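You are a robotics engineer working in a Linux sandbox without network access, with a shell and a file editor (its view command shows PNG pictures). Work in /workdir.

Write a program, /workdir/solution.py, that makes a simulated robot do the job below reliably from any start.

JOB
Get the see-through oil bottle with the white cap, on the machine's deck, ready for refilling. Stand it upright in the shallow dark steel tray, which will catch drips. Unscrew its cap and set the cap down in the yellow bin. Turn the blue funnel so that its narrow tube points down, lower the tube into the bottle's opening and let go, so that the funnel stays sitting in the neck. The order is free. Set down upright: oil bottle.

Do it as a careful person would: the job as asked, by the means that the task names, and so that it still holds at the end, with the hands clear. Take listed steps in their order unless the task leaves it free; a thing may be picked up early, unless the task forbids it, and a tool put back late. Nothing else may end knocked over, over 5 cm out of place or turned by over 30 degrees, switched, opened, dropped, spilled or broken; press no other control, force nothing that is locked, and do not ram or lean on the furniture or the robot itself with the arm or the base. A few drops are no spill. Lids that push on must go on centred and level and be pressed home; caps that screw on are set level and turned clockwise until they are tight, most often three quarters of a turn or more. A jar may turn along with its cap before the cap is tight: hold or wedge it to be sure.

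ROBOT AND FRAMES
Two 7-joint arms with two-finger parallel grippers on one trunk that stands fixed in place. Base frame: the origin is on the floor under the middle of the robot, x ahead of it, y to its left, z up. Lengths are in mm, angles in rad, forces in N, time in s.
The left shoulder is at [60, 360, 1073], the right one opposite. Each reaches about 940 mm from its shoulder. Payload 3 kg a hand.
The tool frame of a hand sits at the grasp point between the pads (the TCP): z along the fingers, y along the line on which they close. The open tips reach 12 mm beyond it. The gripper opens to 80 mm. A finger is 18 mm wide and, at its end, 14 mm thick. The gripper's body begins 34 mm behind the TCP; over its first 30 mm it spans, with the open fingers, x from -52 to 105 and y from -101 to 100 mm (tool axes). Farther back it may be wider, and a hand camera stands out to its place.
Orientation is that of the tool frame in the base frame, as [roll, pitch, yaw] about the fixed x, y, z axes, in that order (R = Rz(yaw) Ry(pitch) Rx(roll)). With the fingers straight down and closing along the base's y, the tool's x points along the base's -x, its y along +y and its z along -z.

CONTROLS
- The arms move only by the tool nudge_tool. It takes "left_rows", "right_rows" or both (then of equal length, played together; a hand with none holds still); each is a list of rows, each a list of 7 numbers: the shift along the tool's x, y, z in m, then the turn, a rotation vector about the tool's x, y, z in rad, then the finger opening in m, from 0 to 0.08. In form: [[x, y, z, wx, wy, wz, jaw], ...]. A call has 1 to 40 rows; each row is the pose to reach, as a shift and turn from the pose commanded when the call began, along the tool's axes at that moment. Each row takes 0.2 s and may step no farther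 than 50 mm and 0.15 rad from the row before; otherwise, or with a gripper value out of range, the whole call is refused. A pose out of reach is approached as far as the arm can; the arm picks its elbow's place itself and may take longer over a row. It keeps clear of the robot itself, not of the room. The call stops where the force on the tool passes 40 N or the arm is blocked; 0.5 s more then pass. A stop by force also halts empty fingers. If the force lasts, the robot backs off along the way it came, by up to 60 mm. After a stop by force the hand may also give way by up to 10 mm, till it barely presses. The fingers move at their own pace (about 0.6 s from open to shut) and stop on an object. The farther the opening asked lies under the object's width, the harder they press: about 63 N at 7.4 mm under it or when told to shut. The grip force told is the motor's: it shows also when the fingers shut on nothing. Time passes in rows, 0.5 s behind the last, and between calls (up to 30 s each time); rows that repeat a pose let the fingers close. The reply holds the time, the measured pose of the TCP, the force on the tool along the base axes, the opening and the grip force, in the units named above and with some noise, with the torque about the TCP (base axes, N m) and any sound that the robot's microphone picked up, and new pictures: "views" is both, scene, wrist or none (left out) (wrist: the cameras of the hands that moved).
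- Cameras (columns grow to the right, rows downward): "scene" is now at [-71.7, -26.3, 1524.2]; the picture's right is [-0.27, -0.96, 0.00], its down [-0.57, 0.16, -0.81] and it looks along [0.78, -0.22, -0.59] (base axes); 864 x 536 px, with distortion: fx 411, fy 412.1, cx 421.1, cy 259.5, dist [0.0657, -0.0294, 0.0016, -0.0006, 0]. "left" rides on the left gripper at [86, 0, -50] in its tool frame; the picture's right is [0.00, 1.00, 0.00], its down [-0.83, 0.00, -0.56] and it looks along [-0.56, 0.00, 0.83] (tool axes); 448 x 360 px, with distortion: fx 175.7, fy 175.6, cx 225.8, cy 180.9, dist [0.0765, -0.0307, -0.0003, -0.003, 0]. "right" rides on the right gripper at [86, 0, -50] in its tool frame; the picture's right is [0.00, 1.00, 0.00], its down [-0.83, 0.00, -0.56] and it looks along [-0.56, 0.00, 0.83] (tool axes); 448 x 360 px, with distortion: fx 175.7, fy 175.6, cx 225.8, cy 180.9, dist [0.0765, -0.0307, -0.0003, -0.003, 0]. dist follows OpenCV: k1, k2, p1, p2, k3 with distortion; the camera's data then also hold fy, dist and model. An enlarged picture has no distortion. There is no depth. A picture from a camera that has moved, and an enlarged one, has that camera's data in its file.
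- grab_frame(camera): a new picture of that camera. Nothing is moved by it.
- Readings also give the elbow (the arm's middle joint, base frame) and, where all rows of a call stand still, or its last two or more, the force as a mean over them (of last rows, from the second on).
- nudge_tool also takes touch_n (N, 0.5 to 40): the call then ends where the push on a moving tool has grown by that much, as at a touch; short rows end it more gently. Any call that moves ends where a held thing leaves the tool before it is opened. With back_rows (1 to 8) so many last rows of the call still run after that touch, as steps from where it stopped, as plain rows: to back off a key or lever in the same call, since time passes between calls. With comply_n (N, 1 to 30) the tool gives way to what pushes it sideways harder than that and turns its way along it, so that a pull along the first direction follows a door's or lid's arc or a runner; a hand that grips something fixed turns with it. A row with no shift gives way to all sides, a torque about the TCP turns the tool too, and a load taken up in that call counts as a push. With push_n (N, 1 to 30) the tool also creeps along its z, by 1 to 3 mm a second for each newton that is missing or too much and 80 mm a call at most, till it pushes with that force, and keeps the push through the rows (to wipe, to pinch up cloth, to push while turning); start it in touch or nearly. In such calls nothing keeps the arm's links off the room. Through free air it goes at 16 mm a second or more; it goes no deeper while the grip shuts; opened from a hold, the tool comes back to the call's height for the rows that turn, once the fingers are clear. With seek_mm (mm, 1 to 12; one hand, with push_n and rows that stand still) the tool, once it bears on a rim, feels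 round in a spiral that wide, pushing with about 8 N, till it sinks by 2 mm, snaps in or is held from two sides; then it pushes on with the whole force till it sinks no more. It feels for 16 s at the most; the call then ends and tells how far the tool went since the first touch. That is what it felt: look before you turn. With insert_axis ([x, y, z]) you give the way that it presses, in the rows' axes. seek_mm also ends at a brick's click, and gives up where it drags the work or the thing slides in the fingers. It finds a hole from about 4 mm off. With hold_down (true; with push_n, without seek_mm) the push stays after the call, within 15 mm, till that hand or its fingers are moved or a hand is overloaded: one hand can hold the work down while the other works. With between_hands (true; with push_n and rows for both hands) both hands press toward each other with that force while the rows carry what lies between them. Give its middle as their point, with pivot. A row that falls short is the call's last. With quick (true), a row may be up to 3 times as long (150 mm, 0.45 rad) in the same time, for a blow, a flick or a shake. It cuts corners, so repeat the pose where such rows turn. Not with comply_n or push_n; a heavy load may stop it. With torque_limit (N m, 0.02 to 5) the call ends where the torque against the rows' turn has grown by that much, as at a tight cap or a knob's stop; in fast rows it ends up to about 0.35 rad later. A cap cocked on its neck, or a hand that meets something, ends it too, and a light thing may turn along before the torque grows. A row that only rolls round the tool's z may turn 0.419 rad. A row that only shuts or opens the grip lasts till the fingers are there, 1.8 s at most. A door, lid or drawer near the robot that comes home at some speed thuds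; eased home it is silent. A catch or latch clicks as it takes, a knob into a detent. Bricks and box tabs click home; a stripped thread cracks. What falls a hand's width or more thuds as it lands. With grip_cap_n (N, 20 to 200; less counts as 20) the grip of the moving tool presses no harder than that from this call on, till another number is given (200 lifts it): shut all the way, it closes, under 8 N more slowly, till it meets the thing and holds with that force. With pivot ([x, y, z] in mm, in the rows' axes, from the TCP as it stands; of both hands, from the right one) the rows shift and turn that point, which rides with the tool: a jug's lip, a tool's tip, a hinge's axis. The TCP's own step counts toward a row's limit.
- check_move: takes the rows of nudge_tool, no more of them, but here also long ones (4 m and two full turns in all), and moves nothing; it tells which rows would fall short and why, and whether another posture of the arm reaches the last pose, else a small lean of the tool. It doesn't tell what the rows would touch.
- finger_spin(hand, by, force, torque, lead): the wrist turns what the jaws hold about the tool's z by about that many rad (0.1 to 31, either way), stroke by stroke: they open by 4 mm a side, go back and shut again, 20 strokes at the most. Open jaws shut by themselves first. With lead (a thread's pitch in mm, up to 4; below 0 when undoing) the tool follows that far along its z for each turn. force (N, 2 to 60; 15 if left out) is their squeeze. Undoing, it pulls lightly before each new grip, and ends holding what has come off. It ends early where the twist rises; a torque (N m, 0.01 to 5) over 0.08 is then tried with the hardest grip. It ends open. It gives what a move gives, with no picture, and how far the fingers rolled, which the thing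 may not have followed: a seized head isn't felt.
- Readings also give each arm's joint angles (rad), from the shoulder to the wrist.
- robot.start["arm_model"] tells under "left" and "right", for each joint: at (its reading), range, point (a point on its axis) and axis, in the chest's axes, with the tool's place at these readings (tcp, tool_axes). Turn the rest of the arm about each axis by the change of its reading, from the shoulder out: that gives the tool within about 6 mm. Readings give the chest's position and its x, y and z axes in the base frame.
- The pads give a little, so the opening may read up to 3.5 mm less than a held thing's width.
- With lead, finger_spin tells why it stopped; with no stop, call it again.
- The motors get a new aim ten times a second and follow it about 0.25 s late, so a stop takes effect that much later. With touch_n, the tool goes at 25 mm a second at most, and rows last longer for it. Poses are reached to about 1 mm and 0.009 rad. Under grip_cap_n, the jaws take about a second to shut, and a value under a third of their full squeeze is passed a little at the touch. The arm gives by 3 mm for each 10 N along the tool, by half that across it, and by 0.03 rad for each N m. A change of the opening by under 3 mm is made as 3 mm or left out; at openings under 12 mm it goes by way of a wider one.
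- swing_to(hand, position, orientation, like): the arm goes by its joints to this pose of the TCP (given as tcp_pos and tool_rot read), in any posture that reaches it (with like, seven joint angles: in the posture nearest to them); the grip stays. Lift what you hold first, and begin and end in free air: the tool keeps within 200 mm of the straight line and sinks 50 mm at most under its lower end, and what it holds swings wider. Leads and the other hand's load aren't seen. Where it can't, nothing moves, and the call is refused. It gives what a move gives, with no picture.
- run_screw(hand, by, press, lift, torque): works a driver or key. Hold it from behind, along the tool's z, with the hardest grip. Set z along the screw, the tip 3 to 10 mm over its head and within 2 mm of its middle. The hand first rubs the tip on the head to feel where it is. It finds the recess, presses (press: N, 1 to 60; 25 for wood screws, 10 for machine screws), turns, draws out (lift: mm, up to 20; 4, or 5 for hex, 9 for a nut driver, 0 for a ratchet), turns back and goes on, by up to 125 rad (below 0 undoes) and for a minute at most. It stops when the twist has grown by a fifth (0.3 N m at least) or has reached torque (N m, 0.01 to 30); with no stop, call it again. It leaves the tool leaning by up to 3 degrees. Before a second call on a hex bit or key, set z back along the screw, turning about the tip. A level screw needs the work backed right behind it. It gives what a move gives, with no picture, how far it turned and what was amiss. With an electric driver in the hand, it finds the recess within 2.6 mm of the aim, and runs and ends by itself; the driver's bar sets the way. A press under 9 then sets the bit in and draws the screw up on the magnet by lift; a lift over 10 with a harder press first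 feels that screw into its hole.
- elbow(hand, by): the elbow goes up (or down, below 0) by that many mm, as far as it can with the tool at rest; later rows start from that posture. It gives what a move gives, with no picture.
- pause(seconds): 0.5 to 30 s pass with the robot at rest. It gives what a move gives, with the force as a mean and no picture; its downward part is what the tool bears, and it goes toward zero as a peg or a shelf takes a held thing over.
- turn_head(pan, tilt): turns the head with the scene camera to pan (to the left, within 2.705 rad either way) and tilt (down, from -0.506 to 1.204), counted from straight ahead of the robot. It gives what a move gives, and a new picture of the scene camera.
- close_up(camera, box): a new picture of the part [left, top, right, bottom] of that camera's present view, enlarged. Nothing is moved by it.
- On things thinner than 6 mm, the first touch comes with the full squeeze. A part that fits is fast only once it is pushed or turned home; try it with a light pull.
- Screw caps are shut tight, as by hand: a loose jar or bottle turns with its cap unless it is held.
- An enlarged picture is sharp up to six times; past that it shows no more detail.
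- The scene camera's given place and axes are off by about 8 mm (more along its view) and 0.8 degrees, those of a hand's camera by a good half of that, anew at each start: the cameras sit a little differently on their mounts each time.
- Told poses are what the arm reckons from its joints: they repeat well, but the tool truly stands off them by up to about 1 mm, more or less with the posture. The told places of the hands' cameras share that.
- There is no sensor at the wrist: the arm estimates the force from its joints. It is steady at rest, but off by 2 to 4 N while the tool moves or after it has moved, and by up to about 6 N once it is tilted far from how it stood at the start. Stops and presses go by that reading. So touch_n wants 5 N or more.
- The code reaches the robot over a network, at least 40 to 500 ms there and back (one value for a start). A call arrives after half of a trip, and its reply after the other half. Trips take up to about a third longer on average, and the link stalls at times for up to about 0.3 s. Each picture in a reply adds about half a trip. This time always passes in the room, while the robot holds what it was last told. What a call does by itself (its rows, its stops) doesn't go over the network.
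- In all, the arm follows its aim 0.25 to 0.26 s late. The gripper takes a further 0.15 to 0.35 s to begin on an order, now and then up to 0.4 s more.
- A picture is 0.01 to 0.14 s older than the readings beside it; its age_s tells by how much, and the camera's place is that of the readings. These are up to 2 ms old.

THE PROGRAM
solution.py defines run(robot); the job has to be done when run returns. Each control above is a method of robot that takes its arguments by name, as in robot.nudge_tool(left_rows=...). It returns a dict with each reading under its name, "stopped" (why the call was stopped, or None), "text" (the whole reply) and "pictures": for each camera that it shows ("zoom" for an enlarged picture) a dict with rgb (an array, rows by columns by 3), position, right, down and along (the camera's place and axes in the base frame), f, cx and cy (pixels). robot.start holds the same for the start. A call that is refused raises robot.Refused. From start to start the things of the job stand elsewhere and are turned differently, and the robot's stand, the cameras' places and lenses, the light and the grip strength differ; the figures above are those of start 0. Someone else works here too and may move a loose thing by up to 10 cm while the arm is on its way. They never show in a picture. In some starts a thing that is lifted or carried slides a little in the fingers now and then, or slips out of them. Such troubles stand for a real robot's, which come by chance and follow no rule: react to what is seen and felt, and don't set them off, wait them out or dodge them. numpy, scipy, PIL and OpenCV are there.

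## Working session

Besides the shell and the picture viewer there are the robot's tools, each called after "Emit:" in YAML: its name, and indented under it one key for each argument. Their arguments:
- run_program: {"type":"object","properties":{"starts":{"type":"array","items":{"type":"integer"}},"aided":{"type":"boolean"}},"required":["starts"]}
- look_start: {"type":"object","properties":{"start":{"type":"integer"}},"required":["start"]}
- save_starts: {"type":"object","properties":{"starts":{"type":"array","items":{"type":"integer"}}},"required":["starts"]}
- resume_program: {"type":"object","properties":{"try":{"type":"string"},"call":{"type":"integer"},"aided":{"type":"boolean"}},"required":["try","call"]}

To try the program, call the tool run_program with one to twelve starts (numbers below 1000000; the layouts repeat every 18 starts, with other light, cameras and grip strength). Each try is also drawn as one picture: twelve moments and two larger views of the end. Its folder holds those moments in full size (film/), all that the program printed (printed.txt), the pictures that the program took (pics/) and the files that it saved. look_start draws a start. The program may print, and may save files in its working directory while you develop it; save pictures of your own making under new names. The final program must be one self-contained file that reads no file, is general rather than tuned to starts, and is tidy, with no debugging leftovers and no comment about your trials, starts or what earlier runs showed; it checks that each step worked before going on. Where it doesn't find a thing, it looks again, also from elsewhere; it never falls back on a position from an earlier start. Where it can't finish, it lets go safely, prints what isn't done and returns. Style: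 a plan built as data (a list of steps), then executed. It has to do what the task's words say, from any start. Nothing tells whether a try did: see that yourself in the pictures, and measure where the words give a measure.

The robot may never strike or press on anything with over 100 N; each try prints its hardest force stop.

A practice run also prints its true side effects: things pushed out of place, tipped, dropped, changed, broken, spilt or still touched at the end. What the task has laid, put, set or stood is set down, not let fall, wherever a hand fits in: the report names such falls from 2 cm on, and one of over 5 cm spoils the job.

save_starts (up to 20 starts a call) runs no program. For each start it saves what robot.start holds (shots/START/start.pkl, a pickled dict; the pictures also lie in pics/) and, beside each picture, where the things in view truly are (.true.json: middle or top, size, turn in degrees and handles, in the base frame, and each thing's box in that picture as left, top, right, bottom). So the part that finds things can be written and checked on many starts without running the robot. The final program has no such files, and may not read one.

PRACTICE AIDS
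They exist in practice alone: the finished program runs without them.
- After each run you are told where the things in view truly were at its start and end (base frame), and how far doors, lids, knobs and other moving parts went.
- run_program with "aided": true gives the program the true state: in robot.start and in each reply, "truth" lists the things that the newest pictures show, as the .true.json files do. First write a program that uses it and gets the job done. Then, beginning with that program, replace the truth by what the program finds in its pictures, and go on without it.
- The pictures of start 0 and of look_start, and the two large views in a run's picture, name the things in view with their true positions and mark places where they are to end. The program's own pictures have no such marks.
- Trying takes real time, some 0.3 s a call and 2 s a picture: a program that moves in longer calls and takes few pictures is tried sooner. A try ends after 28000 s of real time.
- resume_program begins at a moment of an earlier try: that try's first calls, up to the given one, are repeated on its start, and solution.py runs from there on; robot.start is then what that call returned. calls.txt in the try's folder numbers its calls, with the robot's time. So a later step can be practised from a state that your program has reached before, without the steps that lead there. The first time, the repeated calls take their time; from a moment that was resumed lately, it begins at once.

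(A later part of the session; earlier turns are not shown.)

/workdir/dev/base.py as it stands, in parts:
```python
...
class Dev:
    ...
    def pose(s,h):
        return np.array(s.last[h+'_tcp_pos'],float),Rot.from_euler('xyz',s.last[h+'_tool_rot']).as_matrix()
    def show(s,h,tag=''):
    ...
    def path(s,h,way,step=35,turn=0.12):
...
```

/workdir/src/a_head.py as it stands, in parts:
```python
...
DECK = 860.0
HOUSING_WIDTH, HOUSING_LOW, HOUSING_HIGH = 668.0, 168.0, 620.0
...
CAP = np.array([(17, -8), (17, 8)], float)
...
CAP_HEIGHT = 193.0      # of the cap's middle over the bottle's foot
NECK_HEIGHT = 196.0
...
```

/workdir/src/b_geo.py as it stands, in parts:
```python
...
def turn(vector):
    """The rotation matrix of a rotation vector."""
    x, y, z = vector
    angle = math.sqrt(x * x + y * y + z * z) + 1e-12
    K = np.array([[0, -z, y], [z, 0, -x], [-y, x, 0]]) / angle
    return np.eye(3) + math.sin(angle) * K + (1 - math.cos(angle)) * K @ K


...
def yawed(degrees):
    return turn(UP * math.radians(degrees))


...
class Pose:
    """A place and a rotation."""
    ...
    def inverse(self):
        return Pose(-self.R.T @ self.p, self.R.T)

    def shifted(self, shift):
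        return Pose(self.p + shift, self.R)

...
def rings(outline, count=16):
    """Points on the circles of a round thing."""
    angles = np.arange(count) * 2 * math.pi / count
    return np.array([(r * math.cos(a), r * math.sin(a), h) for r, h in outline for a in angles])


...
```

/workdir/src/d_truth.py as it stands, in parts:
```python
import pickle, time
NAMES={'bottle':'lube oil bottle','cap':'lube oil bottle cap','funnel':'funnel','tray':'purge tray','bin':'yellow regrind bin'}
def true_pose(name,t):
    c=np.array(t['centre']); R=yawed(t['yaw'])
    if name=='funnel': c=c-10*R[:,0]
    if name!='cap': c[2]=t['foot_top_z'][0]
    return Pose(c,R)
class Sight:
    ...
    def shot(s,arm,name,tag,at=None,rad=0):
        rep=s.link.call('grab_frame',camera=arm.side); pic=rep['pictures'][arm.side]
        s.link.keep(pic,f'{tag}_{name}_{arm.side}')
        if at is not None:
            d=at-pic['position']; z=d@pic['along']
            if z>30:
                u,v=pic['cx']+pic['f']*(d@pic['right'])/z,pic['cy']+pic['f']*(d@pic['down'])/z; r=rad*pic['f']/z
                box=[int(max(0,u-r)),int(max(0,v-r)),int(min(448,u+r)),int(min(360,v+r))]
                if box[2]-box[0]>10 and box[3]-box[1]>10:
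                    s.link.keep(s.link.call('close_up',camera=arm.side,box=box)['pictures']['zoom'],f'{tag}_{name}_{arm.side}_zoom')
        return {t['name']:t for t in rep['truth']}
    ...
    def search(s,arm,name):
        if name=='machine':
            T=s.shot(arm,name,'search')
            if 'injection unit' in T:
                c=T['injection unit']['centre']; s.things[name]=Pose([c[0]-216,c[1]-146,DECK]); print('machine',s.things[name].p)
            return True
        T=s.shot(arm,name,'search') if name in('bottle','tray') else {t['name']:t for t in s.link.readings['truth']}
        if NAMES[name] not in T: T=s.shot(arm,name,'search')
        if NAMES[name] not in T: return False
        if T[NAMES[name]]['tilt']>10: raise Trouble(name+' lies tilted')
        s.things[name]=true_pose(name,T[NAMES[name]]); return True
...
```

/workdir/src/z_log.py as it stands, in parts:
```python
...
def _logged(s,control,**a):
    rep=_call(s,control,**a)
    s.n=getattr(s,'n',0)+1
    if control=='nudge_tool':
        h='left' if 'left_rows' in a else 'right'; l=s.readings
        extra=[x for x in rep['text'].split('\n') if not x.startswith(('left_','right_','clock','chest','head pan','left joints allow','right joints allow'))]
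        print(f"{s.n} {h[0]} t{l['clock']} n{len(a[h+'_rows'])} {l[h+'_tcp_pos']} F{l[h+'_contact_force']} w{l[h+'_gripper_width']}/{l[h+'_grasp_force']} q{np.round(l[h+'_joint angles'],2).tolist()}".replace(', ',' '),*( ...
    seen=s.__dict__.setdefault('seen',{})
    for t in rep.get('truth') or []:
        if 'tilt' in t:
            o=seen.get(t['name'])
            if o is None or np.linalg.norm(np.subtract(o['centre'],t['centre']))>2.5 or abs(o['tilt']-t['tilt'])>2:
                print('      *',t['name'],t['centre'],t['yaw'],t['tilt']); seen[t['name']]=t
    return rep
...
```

View /workdir/pics/m1.png

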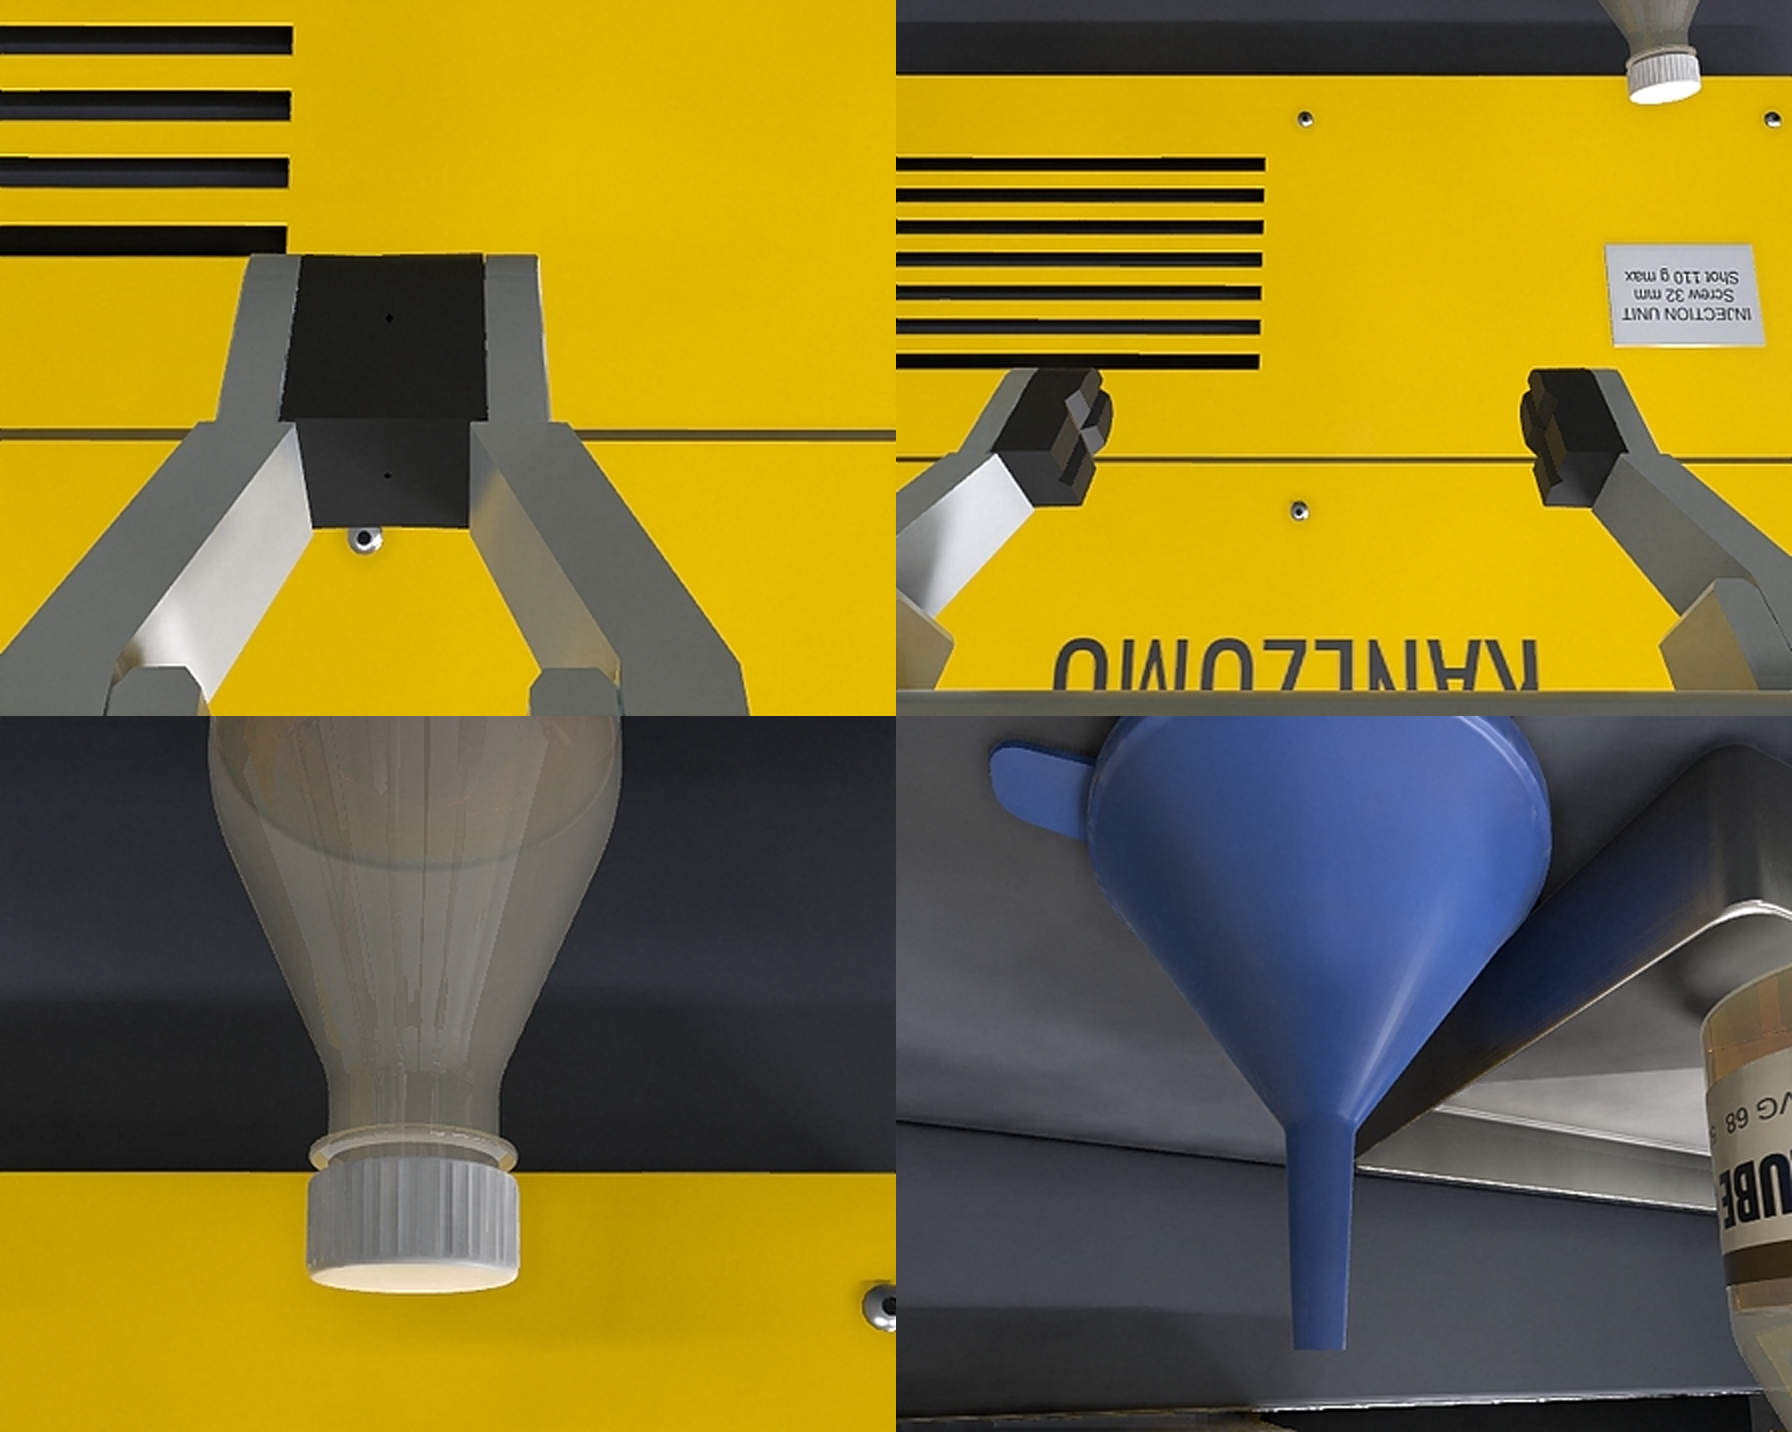

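View /workdir/pics/m2.png

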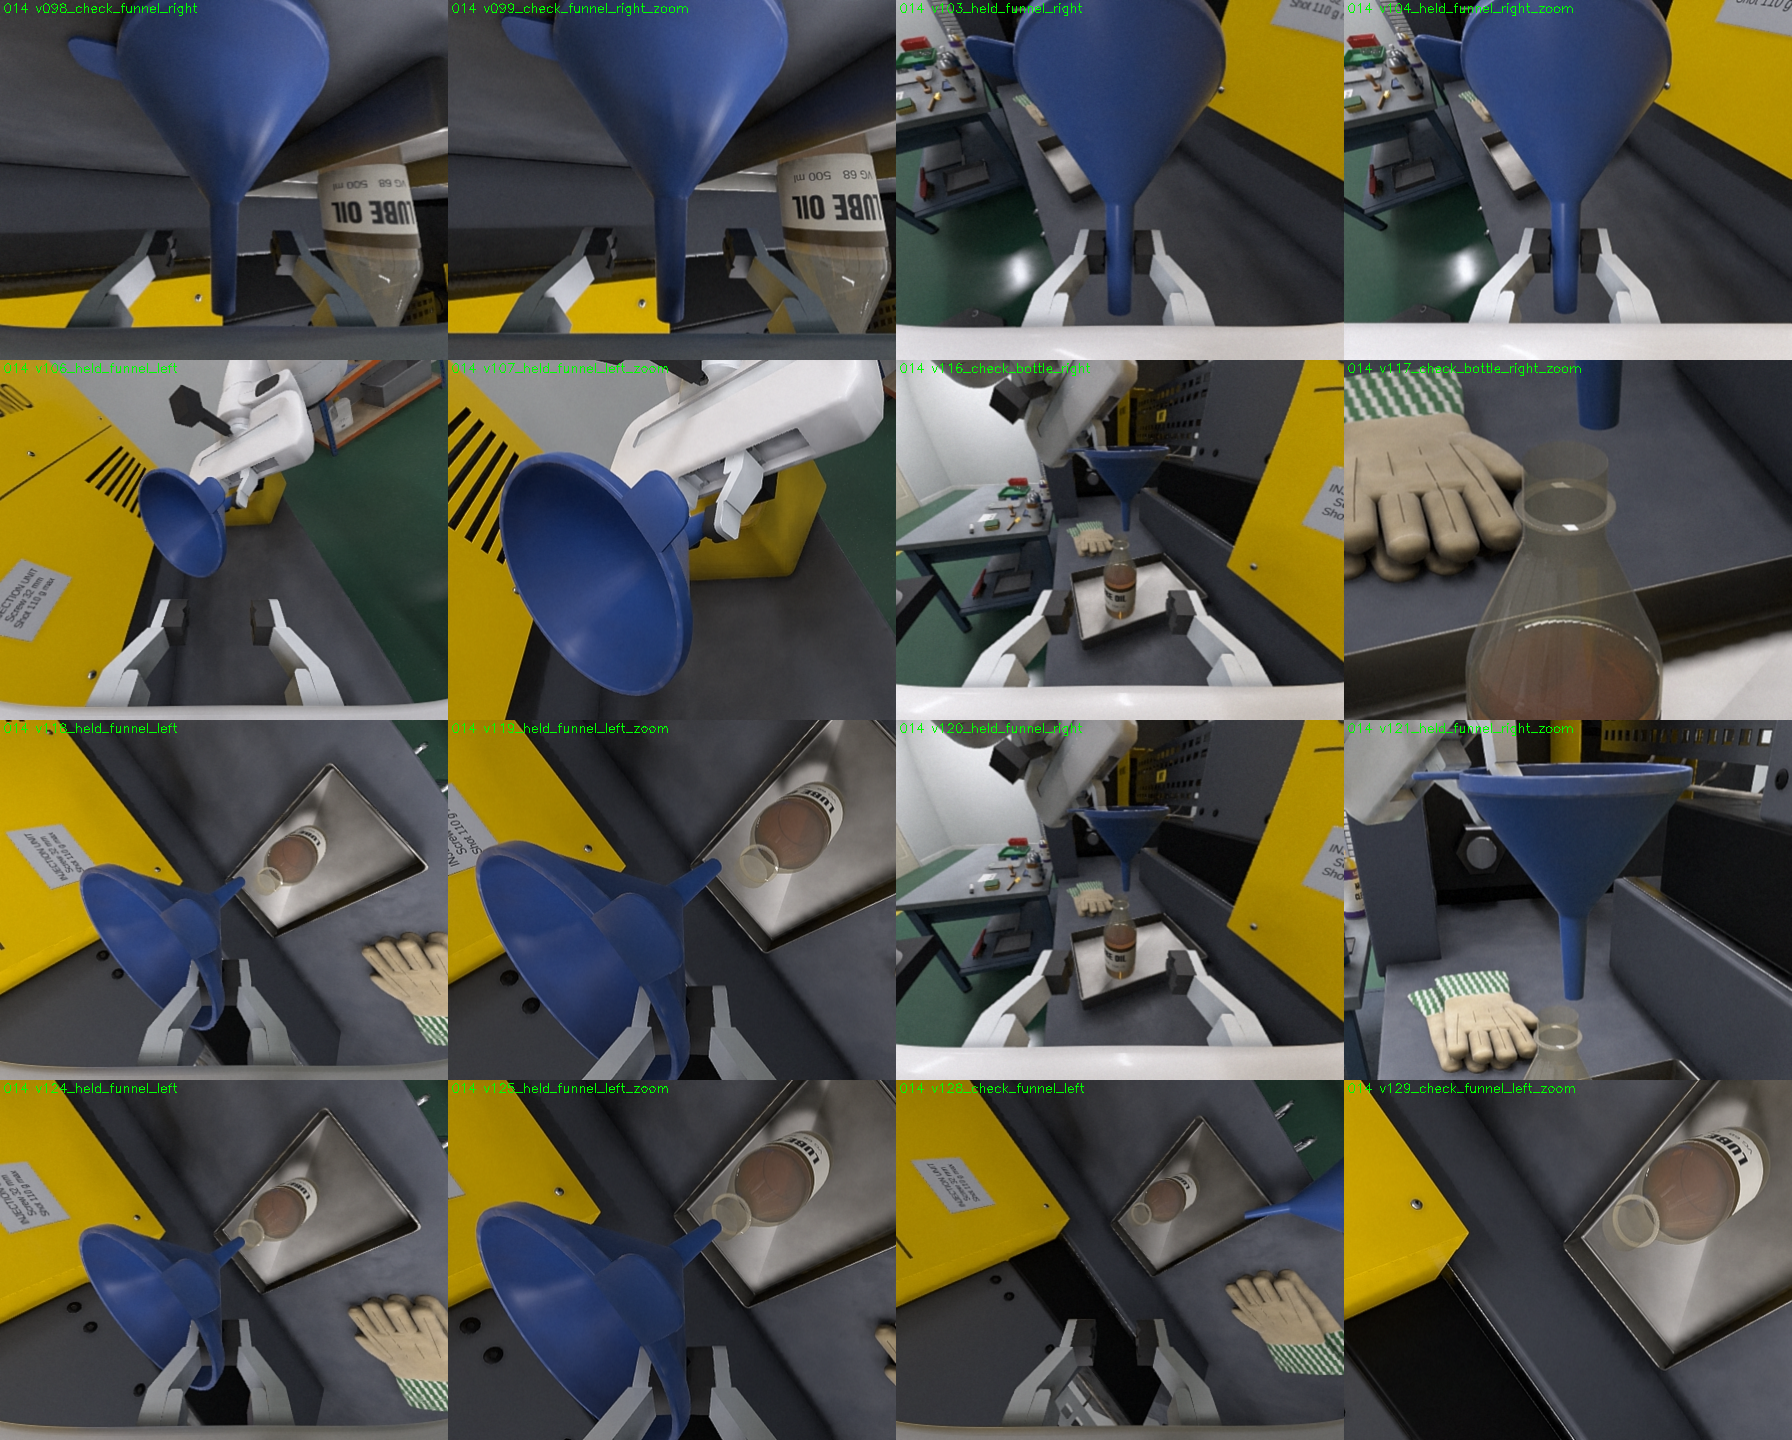

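```bash
cd /workdir; cat > src/d1_engine.py <<'E'
# ---------------------------------------------------------------- pictures

CAMERA_PLACE = np.array([86.0, 0.0, -50.0])     # in the tool frame
CAMERA_TILT = 34                                # of its view towards the fingers
YELLOW, BLUE = np.array([0.4, 0.4, -0.8]), np.array([-0.9, -0.1, 1.0])
TINTS = {"machine": YELLOW, "bin": YELLOW, "funnel": BLUE, "fingers": -YELLOW}


def lathe(*outlines):
    return [rings(outline, 40) for outline in outlines]


def rounded(length, width, radius, height):
    """Points round a level rectangle with rounded corners."""
    circle = rings([(radius, height)], 20) @ yawed(9)
    return circle + np.sign(circle) * [length / 2 - radius, width / 2 - radius, 0]


# What the things look like: convex parts, each given by its corners.
BOTTLE_BODY = [(33, 0), (36, 4), (36, 112), (35, 122), (32, 132), (14.5, 168)]
OPEN_BOTTLE = lathe(BOTTLE_BODY, [(14, 160), (14, NECK_HEIGHT)], [(17, 179), (17, 181)])
LOOKS = {
    "machine": [np.array(list(product([0], (-HOUSING_WIDTH / 2, HOUSING_WIDTH / 2), (HOUSING_LOW, HOUSING_HIGH))))],
    "tray": [rounded(200, 300, 8, 40)],
    "bin": [np.vstack([rounded(200, 160, 8, 0), rounded(200, 160, 8, 100)])],
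    "funnel": lathe([(57.5, 0), (57.5, 5), (8.5, 72)], [(8.5, 66), (6, 125)]),
    "cap": lathe(CAP),
    "open bottle": OPEN_BOTTLE,
    "bottle": OPEN_BOTTLE + lathe(CAP + [0, CAP_HEIGHT]),
}
FINGER_EDGES = [np.array([(9, 3, 12), (9, 12.5, 12), (9, 13.5, -6.5)]),
                np.array([(9, 15, -7), (9, 26, -24), (9, 15, -12)])]


def contrast(name, inner, outer):
    """How well two colours fit the inside and outside of a thing's outline, from 0 to 1."""
    change = (inner - outer) / (30 + (inner + outer).mean(-1, keepdims=True) / 2)
    if name in TINTS:
        return np.tanh(np.maximum(change @ TINTS[name], 0) / 0.25)
    return np.tanh(np.linalg.norm(change, axis=-1) / 0.25)


class Picture:
    """A picture, with the corrected place of its camera."""

    def __init__(self, raw, mount, blinds=()):
        view = np.column_stack([raw["right"], raw["down"], raw["along"]])
        self.camera = Pose(raw["position"], view) @ mount
        self.f = np.array([raw["f"], raw.get("fy", raw["f"])])
        self.centre = np.array([raw["cx"], raw["cy"]]) - 0.5
        self.dist = raw.get("dist", np.zeros(5))
        self.rgb = cv2.GaussianBlur(raw["rgb"].astype(np.float32), (0, 0), 0.8)
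        self.size = np.array(self.rgb.shape[1::-1])
        self.clear = np.zeros(self.rgb.shape[:2], np.float32)
        self.clear[3:-3, 3:-3] = 1
        for corners in blinds:
            cv2.fillConvexPoly(self.clear, cv2.convexHull(self.pixels(corners).round().astype(np.int32)), 0)

    def rays(self, points):
        local = (points - self.camera.p) @ self.camera.R
        return local[..., :2] / np.maximum(local[..., 2:], 5)

    def pixels(self, points):
        rays = self.rays(points)
        k1, k2, p1, p2, k3 = self.dist
        near = np.clip(rays, -1.4, 1.4)
        square = np.minimum((near ** 2).sum(-1, keepdims=True), 2.6)
        bend = square * (k1 + square * (k2 + square * k3)) + 2 * (near * [p2, p1]).sum(-1, keepdims=True)
        return self.centre + self.f * (rays + near * bend + square * [p2, p1])

    def scale(self, point):
        """Pixels to the millimetre at a point."""
        return self.f[0] / max(40.0, (point - self.camera.p) @ self.camera.z)

    @staticmethod
    def sample(image, pixels):
        grid = np.atleast_3d(pixels.T).T.astype(np.float32) if pixels.ndim < 3 else pixels.astype(np.float32)
        values = cv2.remap(image, grid.reshape(-1, pixels.shape[-2], 2), None, cv2.INTER_LINEAR,
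                           borderMode=cv2.BORDER_REPLICATE)
        return values.reshape(pixels.shape[:-1] + image.shape[2:])

    def outline(self, parts, pose, spacing=4.0):
        """Points on a thing's outline, in its own frame, and their outward normals in the picture."""
        hulls, points, normals = [], [], []
        for part in parts:
            flat = self.rays(pose(part)) * self.f
            order = cv2.convexHull(flat.astype(np.float32), returnPoints=False)[:, 0]
            corners, sides = part[order], np.roll(flat[order], -1, 0) - flat[order]
            lengths = np.linalg.norm(sides, axis=1) + 1e-9
            outward = sides[:, ::-1] * [1, -1] / lengths[:, None]
            hulls.append((outward, (outward * flat[order]).sum(1)))
            ends = np.cumsum(np.minimum(lengths, 600))
            marks = np.arange(0.5, ends[-1], spacing)
            k = np.searchsorted(ends, marks)
            share = ((ends[k] - marks) / np.minimum(lengths[k], 600))[:, None]
            points.append(corners[k] * share + np.roll(corners, -1, 0)[k] * (1 - share))
            normals.append(outward[k])
        points, normals = np.vstack(points), np.vstack(normals)
        beyond = self.rays(pose(points)) * self.f + 0.5 * normals
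        free = np.all([(beyond @ outward.T > offsets).any(1) for outward, offsets in hulls], axis=0)
        return points[free], normals[free]

    def match(self, name, pixels, normals, span):
        """The contrast across an outline at each of its points, and which of them are in view."""
        inner, outer = (self.sample(self.rgb, pixels + sign * span * normals) for sign in (-1, 1))
        seen = self.sample(self.clear, pixels)
        return contrast(name, inner, outer) * seen, seen

    def edges(self, name, pixels, normals, reach):
        """How far out along each normal the best edge lies, and how strong it is."""
        offsets = np.linspace(-reach, reach, 2 * math.ceil(reach) + 1)
        line = pixels[:, None] + offsets[:, None] * normals[:, None]
        strength, _ = self.match(name, line, normals[:, None], 1.2)
        rise = np.arctanh(np.minimum(strength, 0.9999999))
        best = (rise * np.exp(-0.7 * (offsets / reach) ** 2)).argmax(1)
        rows, inside = np.arange(len(best)), np.clip(best, 1, len(offsets) - 2)
        before, peak, after = (rise[rows, inside + k] for k in (-1, 0, 1))
        fine = np.clip((after - before) / np.maximum(2 * (2 * peak - before - after), 1e-6), -1, 1)
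        return offsets[inside] + fine * (offsets[1] - offsets[0]), strength[rows, best] * (best == inside)


def nudged(pose, change):
    return Pose(pose.p + change[:3], turn(change[3:]) @ pose.R)


def fit(pictures, name, parts, guess, freedom, doubt):
    """Lay a thing's outline on the edges in the pictures; give its pose and the share that fits.

    freedom holds the spread allowed to each shift and turn; doubt is how far off the guess may be.
    """
    freedom, state = np.array(freedom, float), np.zeros(6)
    for narrowing in (1, 1, 0.6, 0.35, 0.2, 0.1, 0, 0):
        pose = nudged(guess, state * freedom)
        rows, errors, weights, scopes, in_view = [], [], [], [], 0
        for picture in pictures:
            points, normals = picture.outline(parts, pose)
            if len(points) < 3:
                continue
            pixels = picture.pixels(pose(points))
            reach = max(3.0, narrowing * doubt * picture.scale(pose(points).mean(0)))
            offsets, strength = picture.edges(name, pixels, normals, reach)
            moves = [picture.pixels(nudged(pose, 0.001 * change)(points)) - pixels for change in np.diag(freedom)]
            rows.append((np.array(moves) * normals).sum(-1).T * 1000)
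            errors.append(offsets)
            weights.append(strength)
            scopes.append(np.full(len(points), reach / 3))
            in_view += picture.sample(picture.clear, pixels).sum()
        if in_view < 12:
            return pose, 0.0
        J, errors, weights, scopes = (np.concatenate(a) for a in (rows, errors, weights, scopes))
        step = np.zeros(6)
        for _ in range(5):
            trust = weights / (1 + ((errors - J @ step) / scopes) ** 2) ** 2 / 4
            step = np.linalg.solve(J.T @ (trust[:, None] * J) + np.eye(6), J.T @ (trust * errors) - state)
        state = state + step
    fitting = np.minimum(1, weights / 0.4) * (abs(errors - J @ step) < 1.5)
    return nudged(guess, state * freedom), float(fitting.sum() / (in_view + 5))


def scan(picture, name, parts, rests, low, high, step):
    """The likeliest poses of a thing between two corners of the deck, given how it may rest."""
    tile = np.array(list(product(np.arange(-4, 5) * step, np.arange(-4, 5) * step, [0])))
    counts = np.ceil((np.subtract(high, low)) / (9 * step)).astype(int)
    middles = [(a + b) / 2 + (np.arange(n) - (n - 1) / 2) * 9 * step for a, b, n in zip(low, high, counts)]
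    found = []
    for x, y in product(*middles):
        best = (0.0, None)
        for rest in rests:
            pose = rest.shifted([x, y, 0])
            if not picture.sample(picture.clear, picture.pixels(pose(np.vstack(parts)[::7]))).any():
                continue
            points, normals = picture.outline(parts, pose, 7.0)
            if len(points) > 5:
                span = max(1.2, 0.7 * step * picture.scale(pose(points).mean(0)))
                strength, seen = picture.match(name, picture.pixels(pose(points) + tile[:, None]), normals, span)
                scores = strength.sum(1) / (seen.sum(1) + 0.3 * (1 - seen).sum(1) + 3)
                if scores.max() > best[0]:
                    best = scores.max(), pose.shifted(tile[scores.argmax()])
        if best[1]:
            found.append(best)
    return [pose for _, pose in sorted(found, key=lambda entry: -entry[0])]


E
cat > dev/off.py <<'E'
import sys,pickle,glob,time,os
for f in ('a_head','b_geo','c_arm','d1_engine'): exec(open(f'/workdir/src/{f}.py').read())
np.set_printoptions(precision=2,suppress=True,linewidth=200)
NAMES={'bottle':'lube oil bottle','cap':'lube oil bottle cap','funnel':'funnel','tray':'purge tray','bin':'yellow regrind bin'}
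I=Pose([0,0,0])
def load(f):
    d=pickle.load(open(f,'rb')); d['side']='left' if '_left' in os.path.basename(f) else 'right'; l=d['last']; h=d['side']
    d['tool']=Pose(l[h+'_tcp_pos'],Rotation.from_euler('xyz',l[h+'_tool_rot']).as_matrix()); d['w']=l[h+'_gripper_width']
    d['T']={t['name']:t for t in l.get('truth',[])}; d['f']=f; return d
def true_pose(name,d):
    if name=='machine':
        t=d['T'].get('injection unit'); return t and Pose([t['centre'][0]-216,t['centre'][1]-146,DECK])
    t=d['T'].get(NAMES[name.split()[-1]])
    if not t: return None
    c=np.array(t['centre']); R=yawed(t['yaw'])
    if name=='funnel': c=c-10*R[:,0]
    if name!='cap': c[2]=round(t['foot_top_z'][0])
    return Pose(c,R)
def draw(pic,parts,pose,label='',im=None,col=(0,255,0)):
    if im is None: im=cv2.resize(np.clip(pic.rgb*1.3,0,255).astype(np.uint8)[:,:,::-1],None,fx=2,fy=2,interpolation=cv2.INTER_CUBIC)
    if pose is not None:
        P,N=pic.outline(parts,pose)
        if len(P):
            px=pic.pixels(pose(P)); s=pic.sample(pic.clear,px)
            for p,v in zip(px,s):
                if abs(p).max()<3000: cv2.circle(im,tuple(int(round(2*a+0.5)) for a in p),1,col if v>0.5 else (0,0,255),-1)
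    cv2.putText(im,label,(5,22),0,0.7,(0,255,255),2)
    return im
def sheet(ims,out,cols=2,scale=1):
    ims=[cv2.resize(i,(int(896*scale),int(720*scale)),interpolation=cv2.INTER_AREA) for i in ims]
    while len(ims)%cols: ims.append(ims[0]*0)
    cv2.imwrite(out,np.vstack([np.hstack(ims[k:k+cols]) for k in range(0,len(ims),cols)]))
def finger_parts(d,pic,edges=None):
    back=pic.camera.inverse()@d['tool']
    return [back((e+[0,d['w']/2,0])*[1,g,1]) for e in (FINGER_EDGES if edges is None else edges) for g in (1,-1)]
E
cat > dev/f1.py <<'E'
exec(open('/workdir/dev/off.py').read())
ims=[]
for run in sorted(glob.glob('/workdir/runs/01[34]_*')):
    for side in ('right','left'):
        out=[]
        for tag in ('cal80_fingers_%s','cal80_fingers_%s_zoom','cal0_fingers_%s','cal0_fingers_%s_zoom'):
            d=load(glob.glob(f'{run}/v*_{tag%side}.pkl')[0]); pic=Picture(d['pic'],I); parts=finger_parts(d,pic)
            pose,q=fit([pic],'fingers',parts,pic.camera,[4,4,4,0,0,0],9)
            m=pose.inverse()@pic.camera; out.append(f'{m.p} {q:.2f}')
            if run.endswith('start8') and 'zoom' in tag: ims.append(draw(pic,parts,pose))
        print(run[-10:],side[0],*out)
sheet(ims,'/workdir/pics/m1.png')
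E
python3 dev/f1.py
```

```text
013_start8 r [ 6.21 -0.99 -1.4 ] 0.44 [ 6.11 -1.   -1.47] 0.42 [ 6.18 -1.71 -1.01] 0.37 [ 6.21 -1.68 -1.3 ] 0.32
013_start8 l [ 2.98 -1.44  6.66] 0.20 [3.   2.1  0.85] 0.23 [ 2.77 -0.8   2.28] 0.39 [ 2.75 -0.48  3.23] 0.36
014_start0 r [ 4.58 -0.07  1.12] 0.10 [ 6.31 -1.38  0.59] 0.09 [-3.87  5.34  0.99] 0.39 [-3.88  5.66  1.97] 0.35
014_start0 l [-2.95 -4.14  4.43] 0.14 [-3.01 -4.02  4.84] 0.22 [-0.64 -2.24  3.91] 0.40 [-0.7  -1.89  4.96] 0.34
014_start1 r [0.39 2.51 4.07] 0.38 [0.29 2.54 3.96] 0.40 [0.2  1.26 2.16] 0.38 [0.18 1.49 2.67] 0.33
014_start1 l [ 0.83 -0.2   0.47] 0.13 [ 1.72  0.01 -2.24] 0.18 [-1.71  1.9   0.03] 0.39 [-1.69  2.05  0.13] 0.32
014_start2 r [3.38 4.08 6.13] 0.37 [3.36 4.06 6.42] 0.42 [3.21 2.36 3.92] 0.41 [3.13 3.16 6.31] 0.36
014_start2 l [ 4.49 -1.4  -1.68] 0.15 [ 4.   -1.63 -2.51] 0.19 [ 4.02  0.07 -3.15] 0.35 [ 4.11 -0.38 -5.39] 0.33
014_start3 r [ 0.99  4.02 -3.77] 0.35 [ 0.79  4.1  -4.69] 0.37 [ 0.42  3.7  -3.41] 0.36 [ 0.42  3.57 -4.55] 0.32
014_start3 l [ 1.11 -2.71  1.44] 0.14 [-1.63  3.1  -1.07] 0.14 [ 1.81 -1.86 -1.74] 0.37 [ 1.83 -2.07 -2.84] 0.34
014_start4 r [4.04 4.56 6.36] 0.34 [4.41 4.88 7.07] 0.39 [4.35 2.11 2.75] 0.36 [4.2  3.35 7.08] 0.34
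014_start4 l [-1.82 -6.01  4.9 ] 0.16 [-1.39 -5.71  5.6 ] 0.24 [ 0.46 -4.24  4.53] 0.38 [ 0.39 -3.96  5.2 ] 0.33
014_start5 r [-0.52  0.46  1.53] 0.38 [-0.64  0.38  2.15] 0.38 [-0.45 -0.77  1.14] 0.38 [-0.43 -0.71  1.4 ] 0.33
014_start5 l [-0.61  1.23  4.86] 0.18 [-0.48  1.57  5.12] 0.28 [-0.61  2.32  1.05] 0.40 [-0.62  2.61  1.88] 0.35
```

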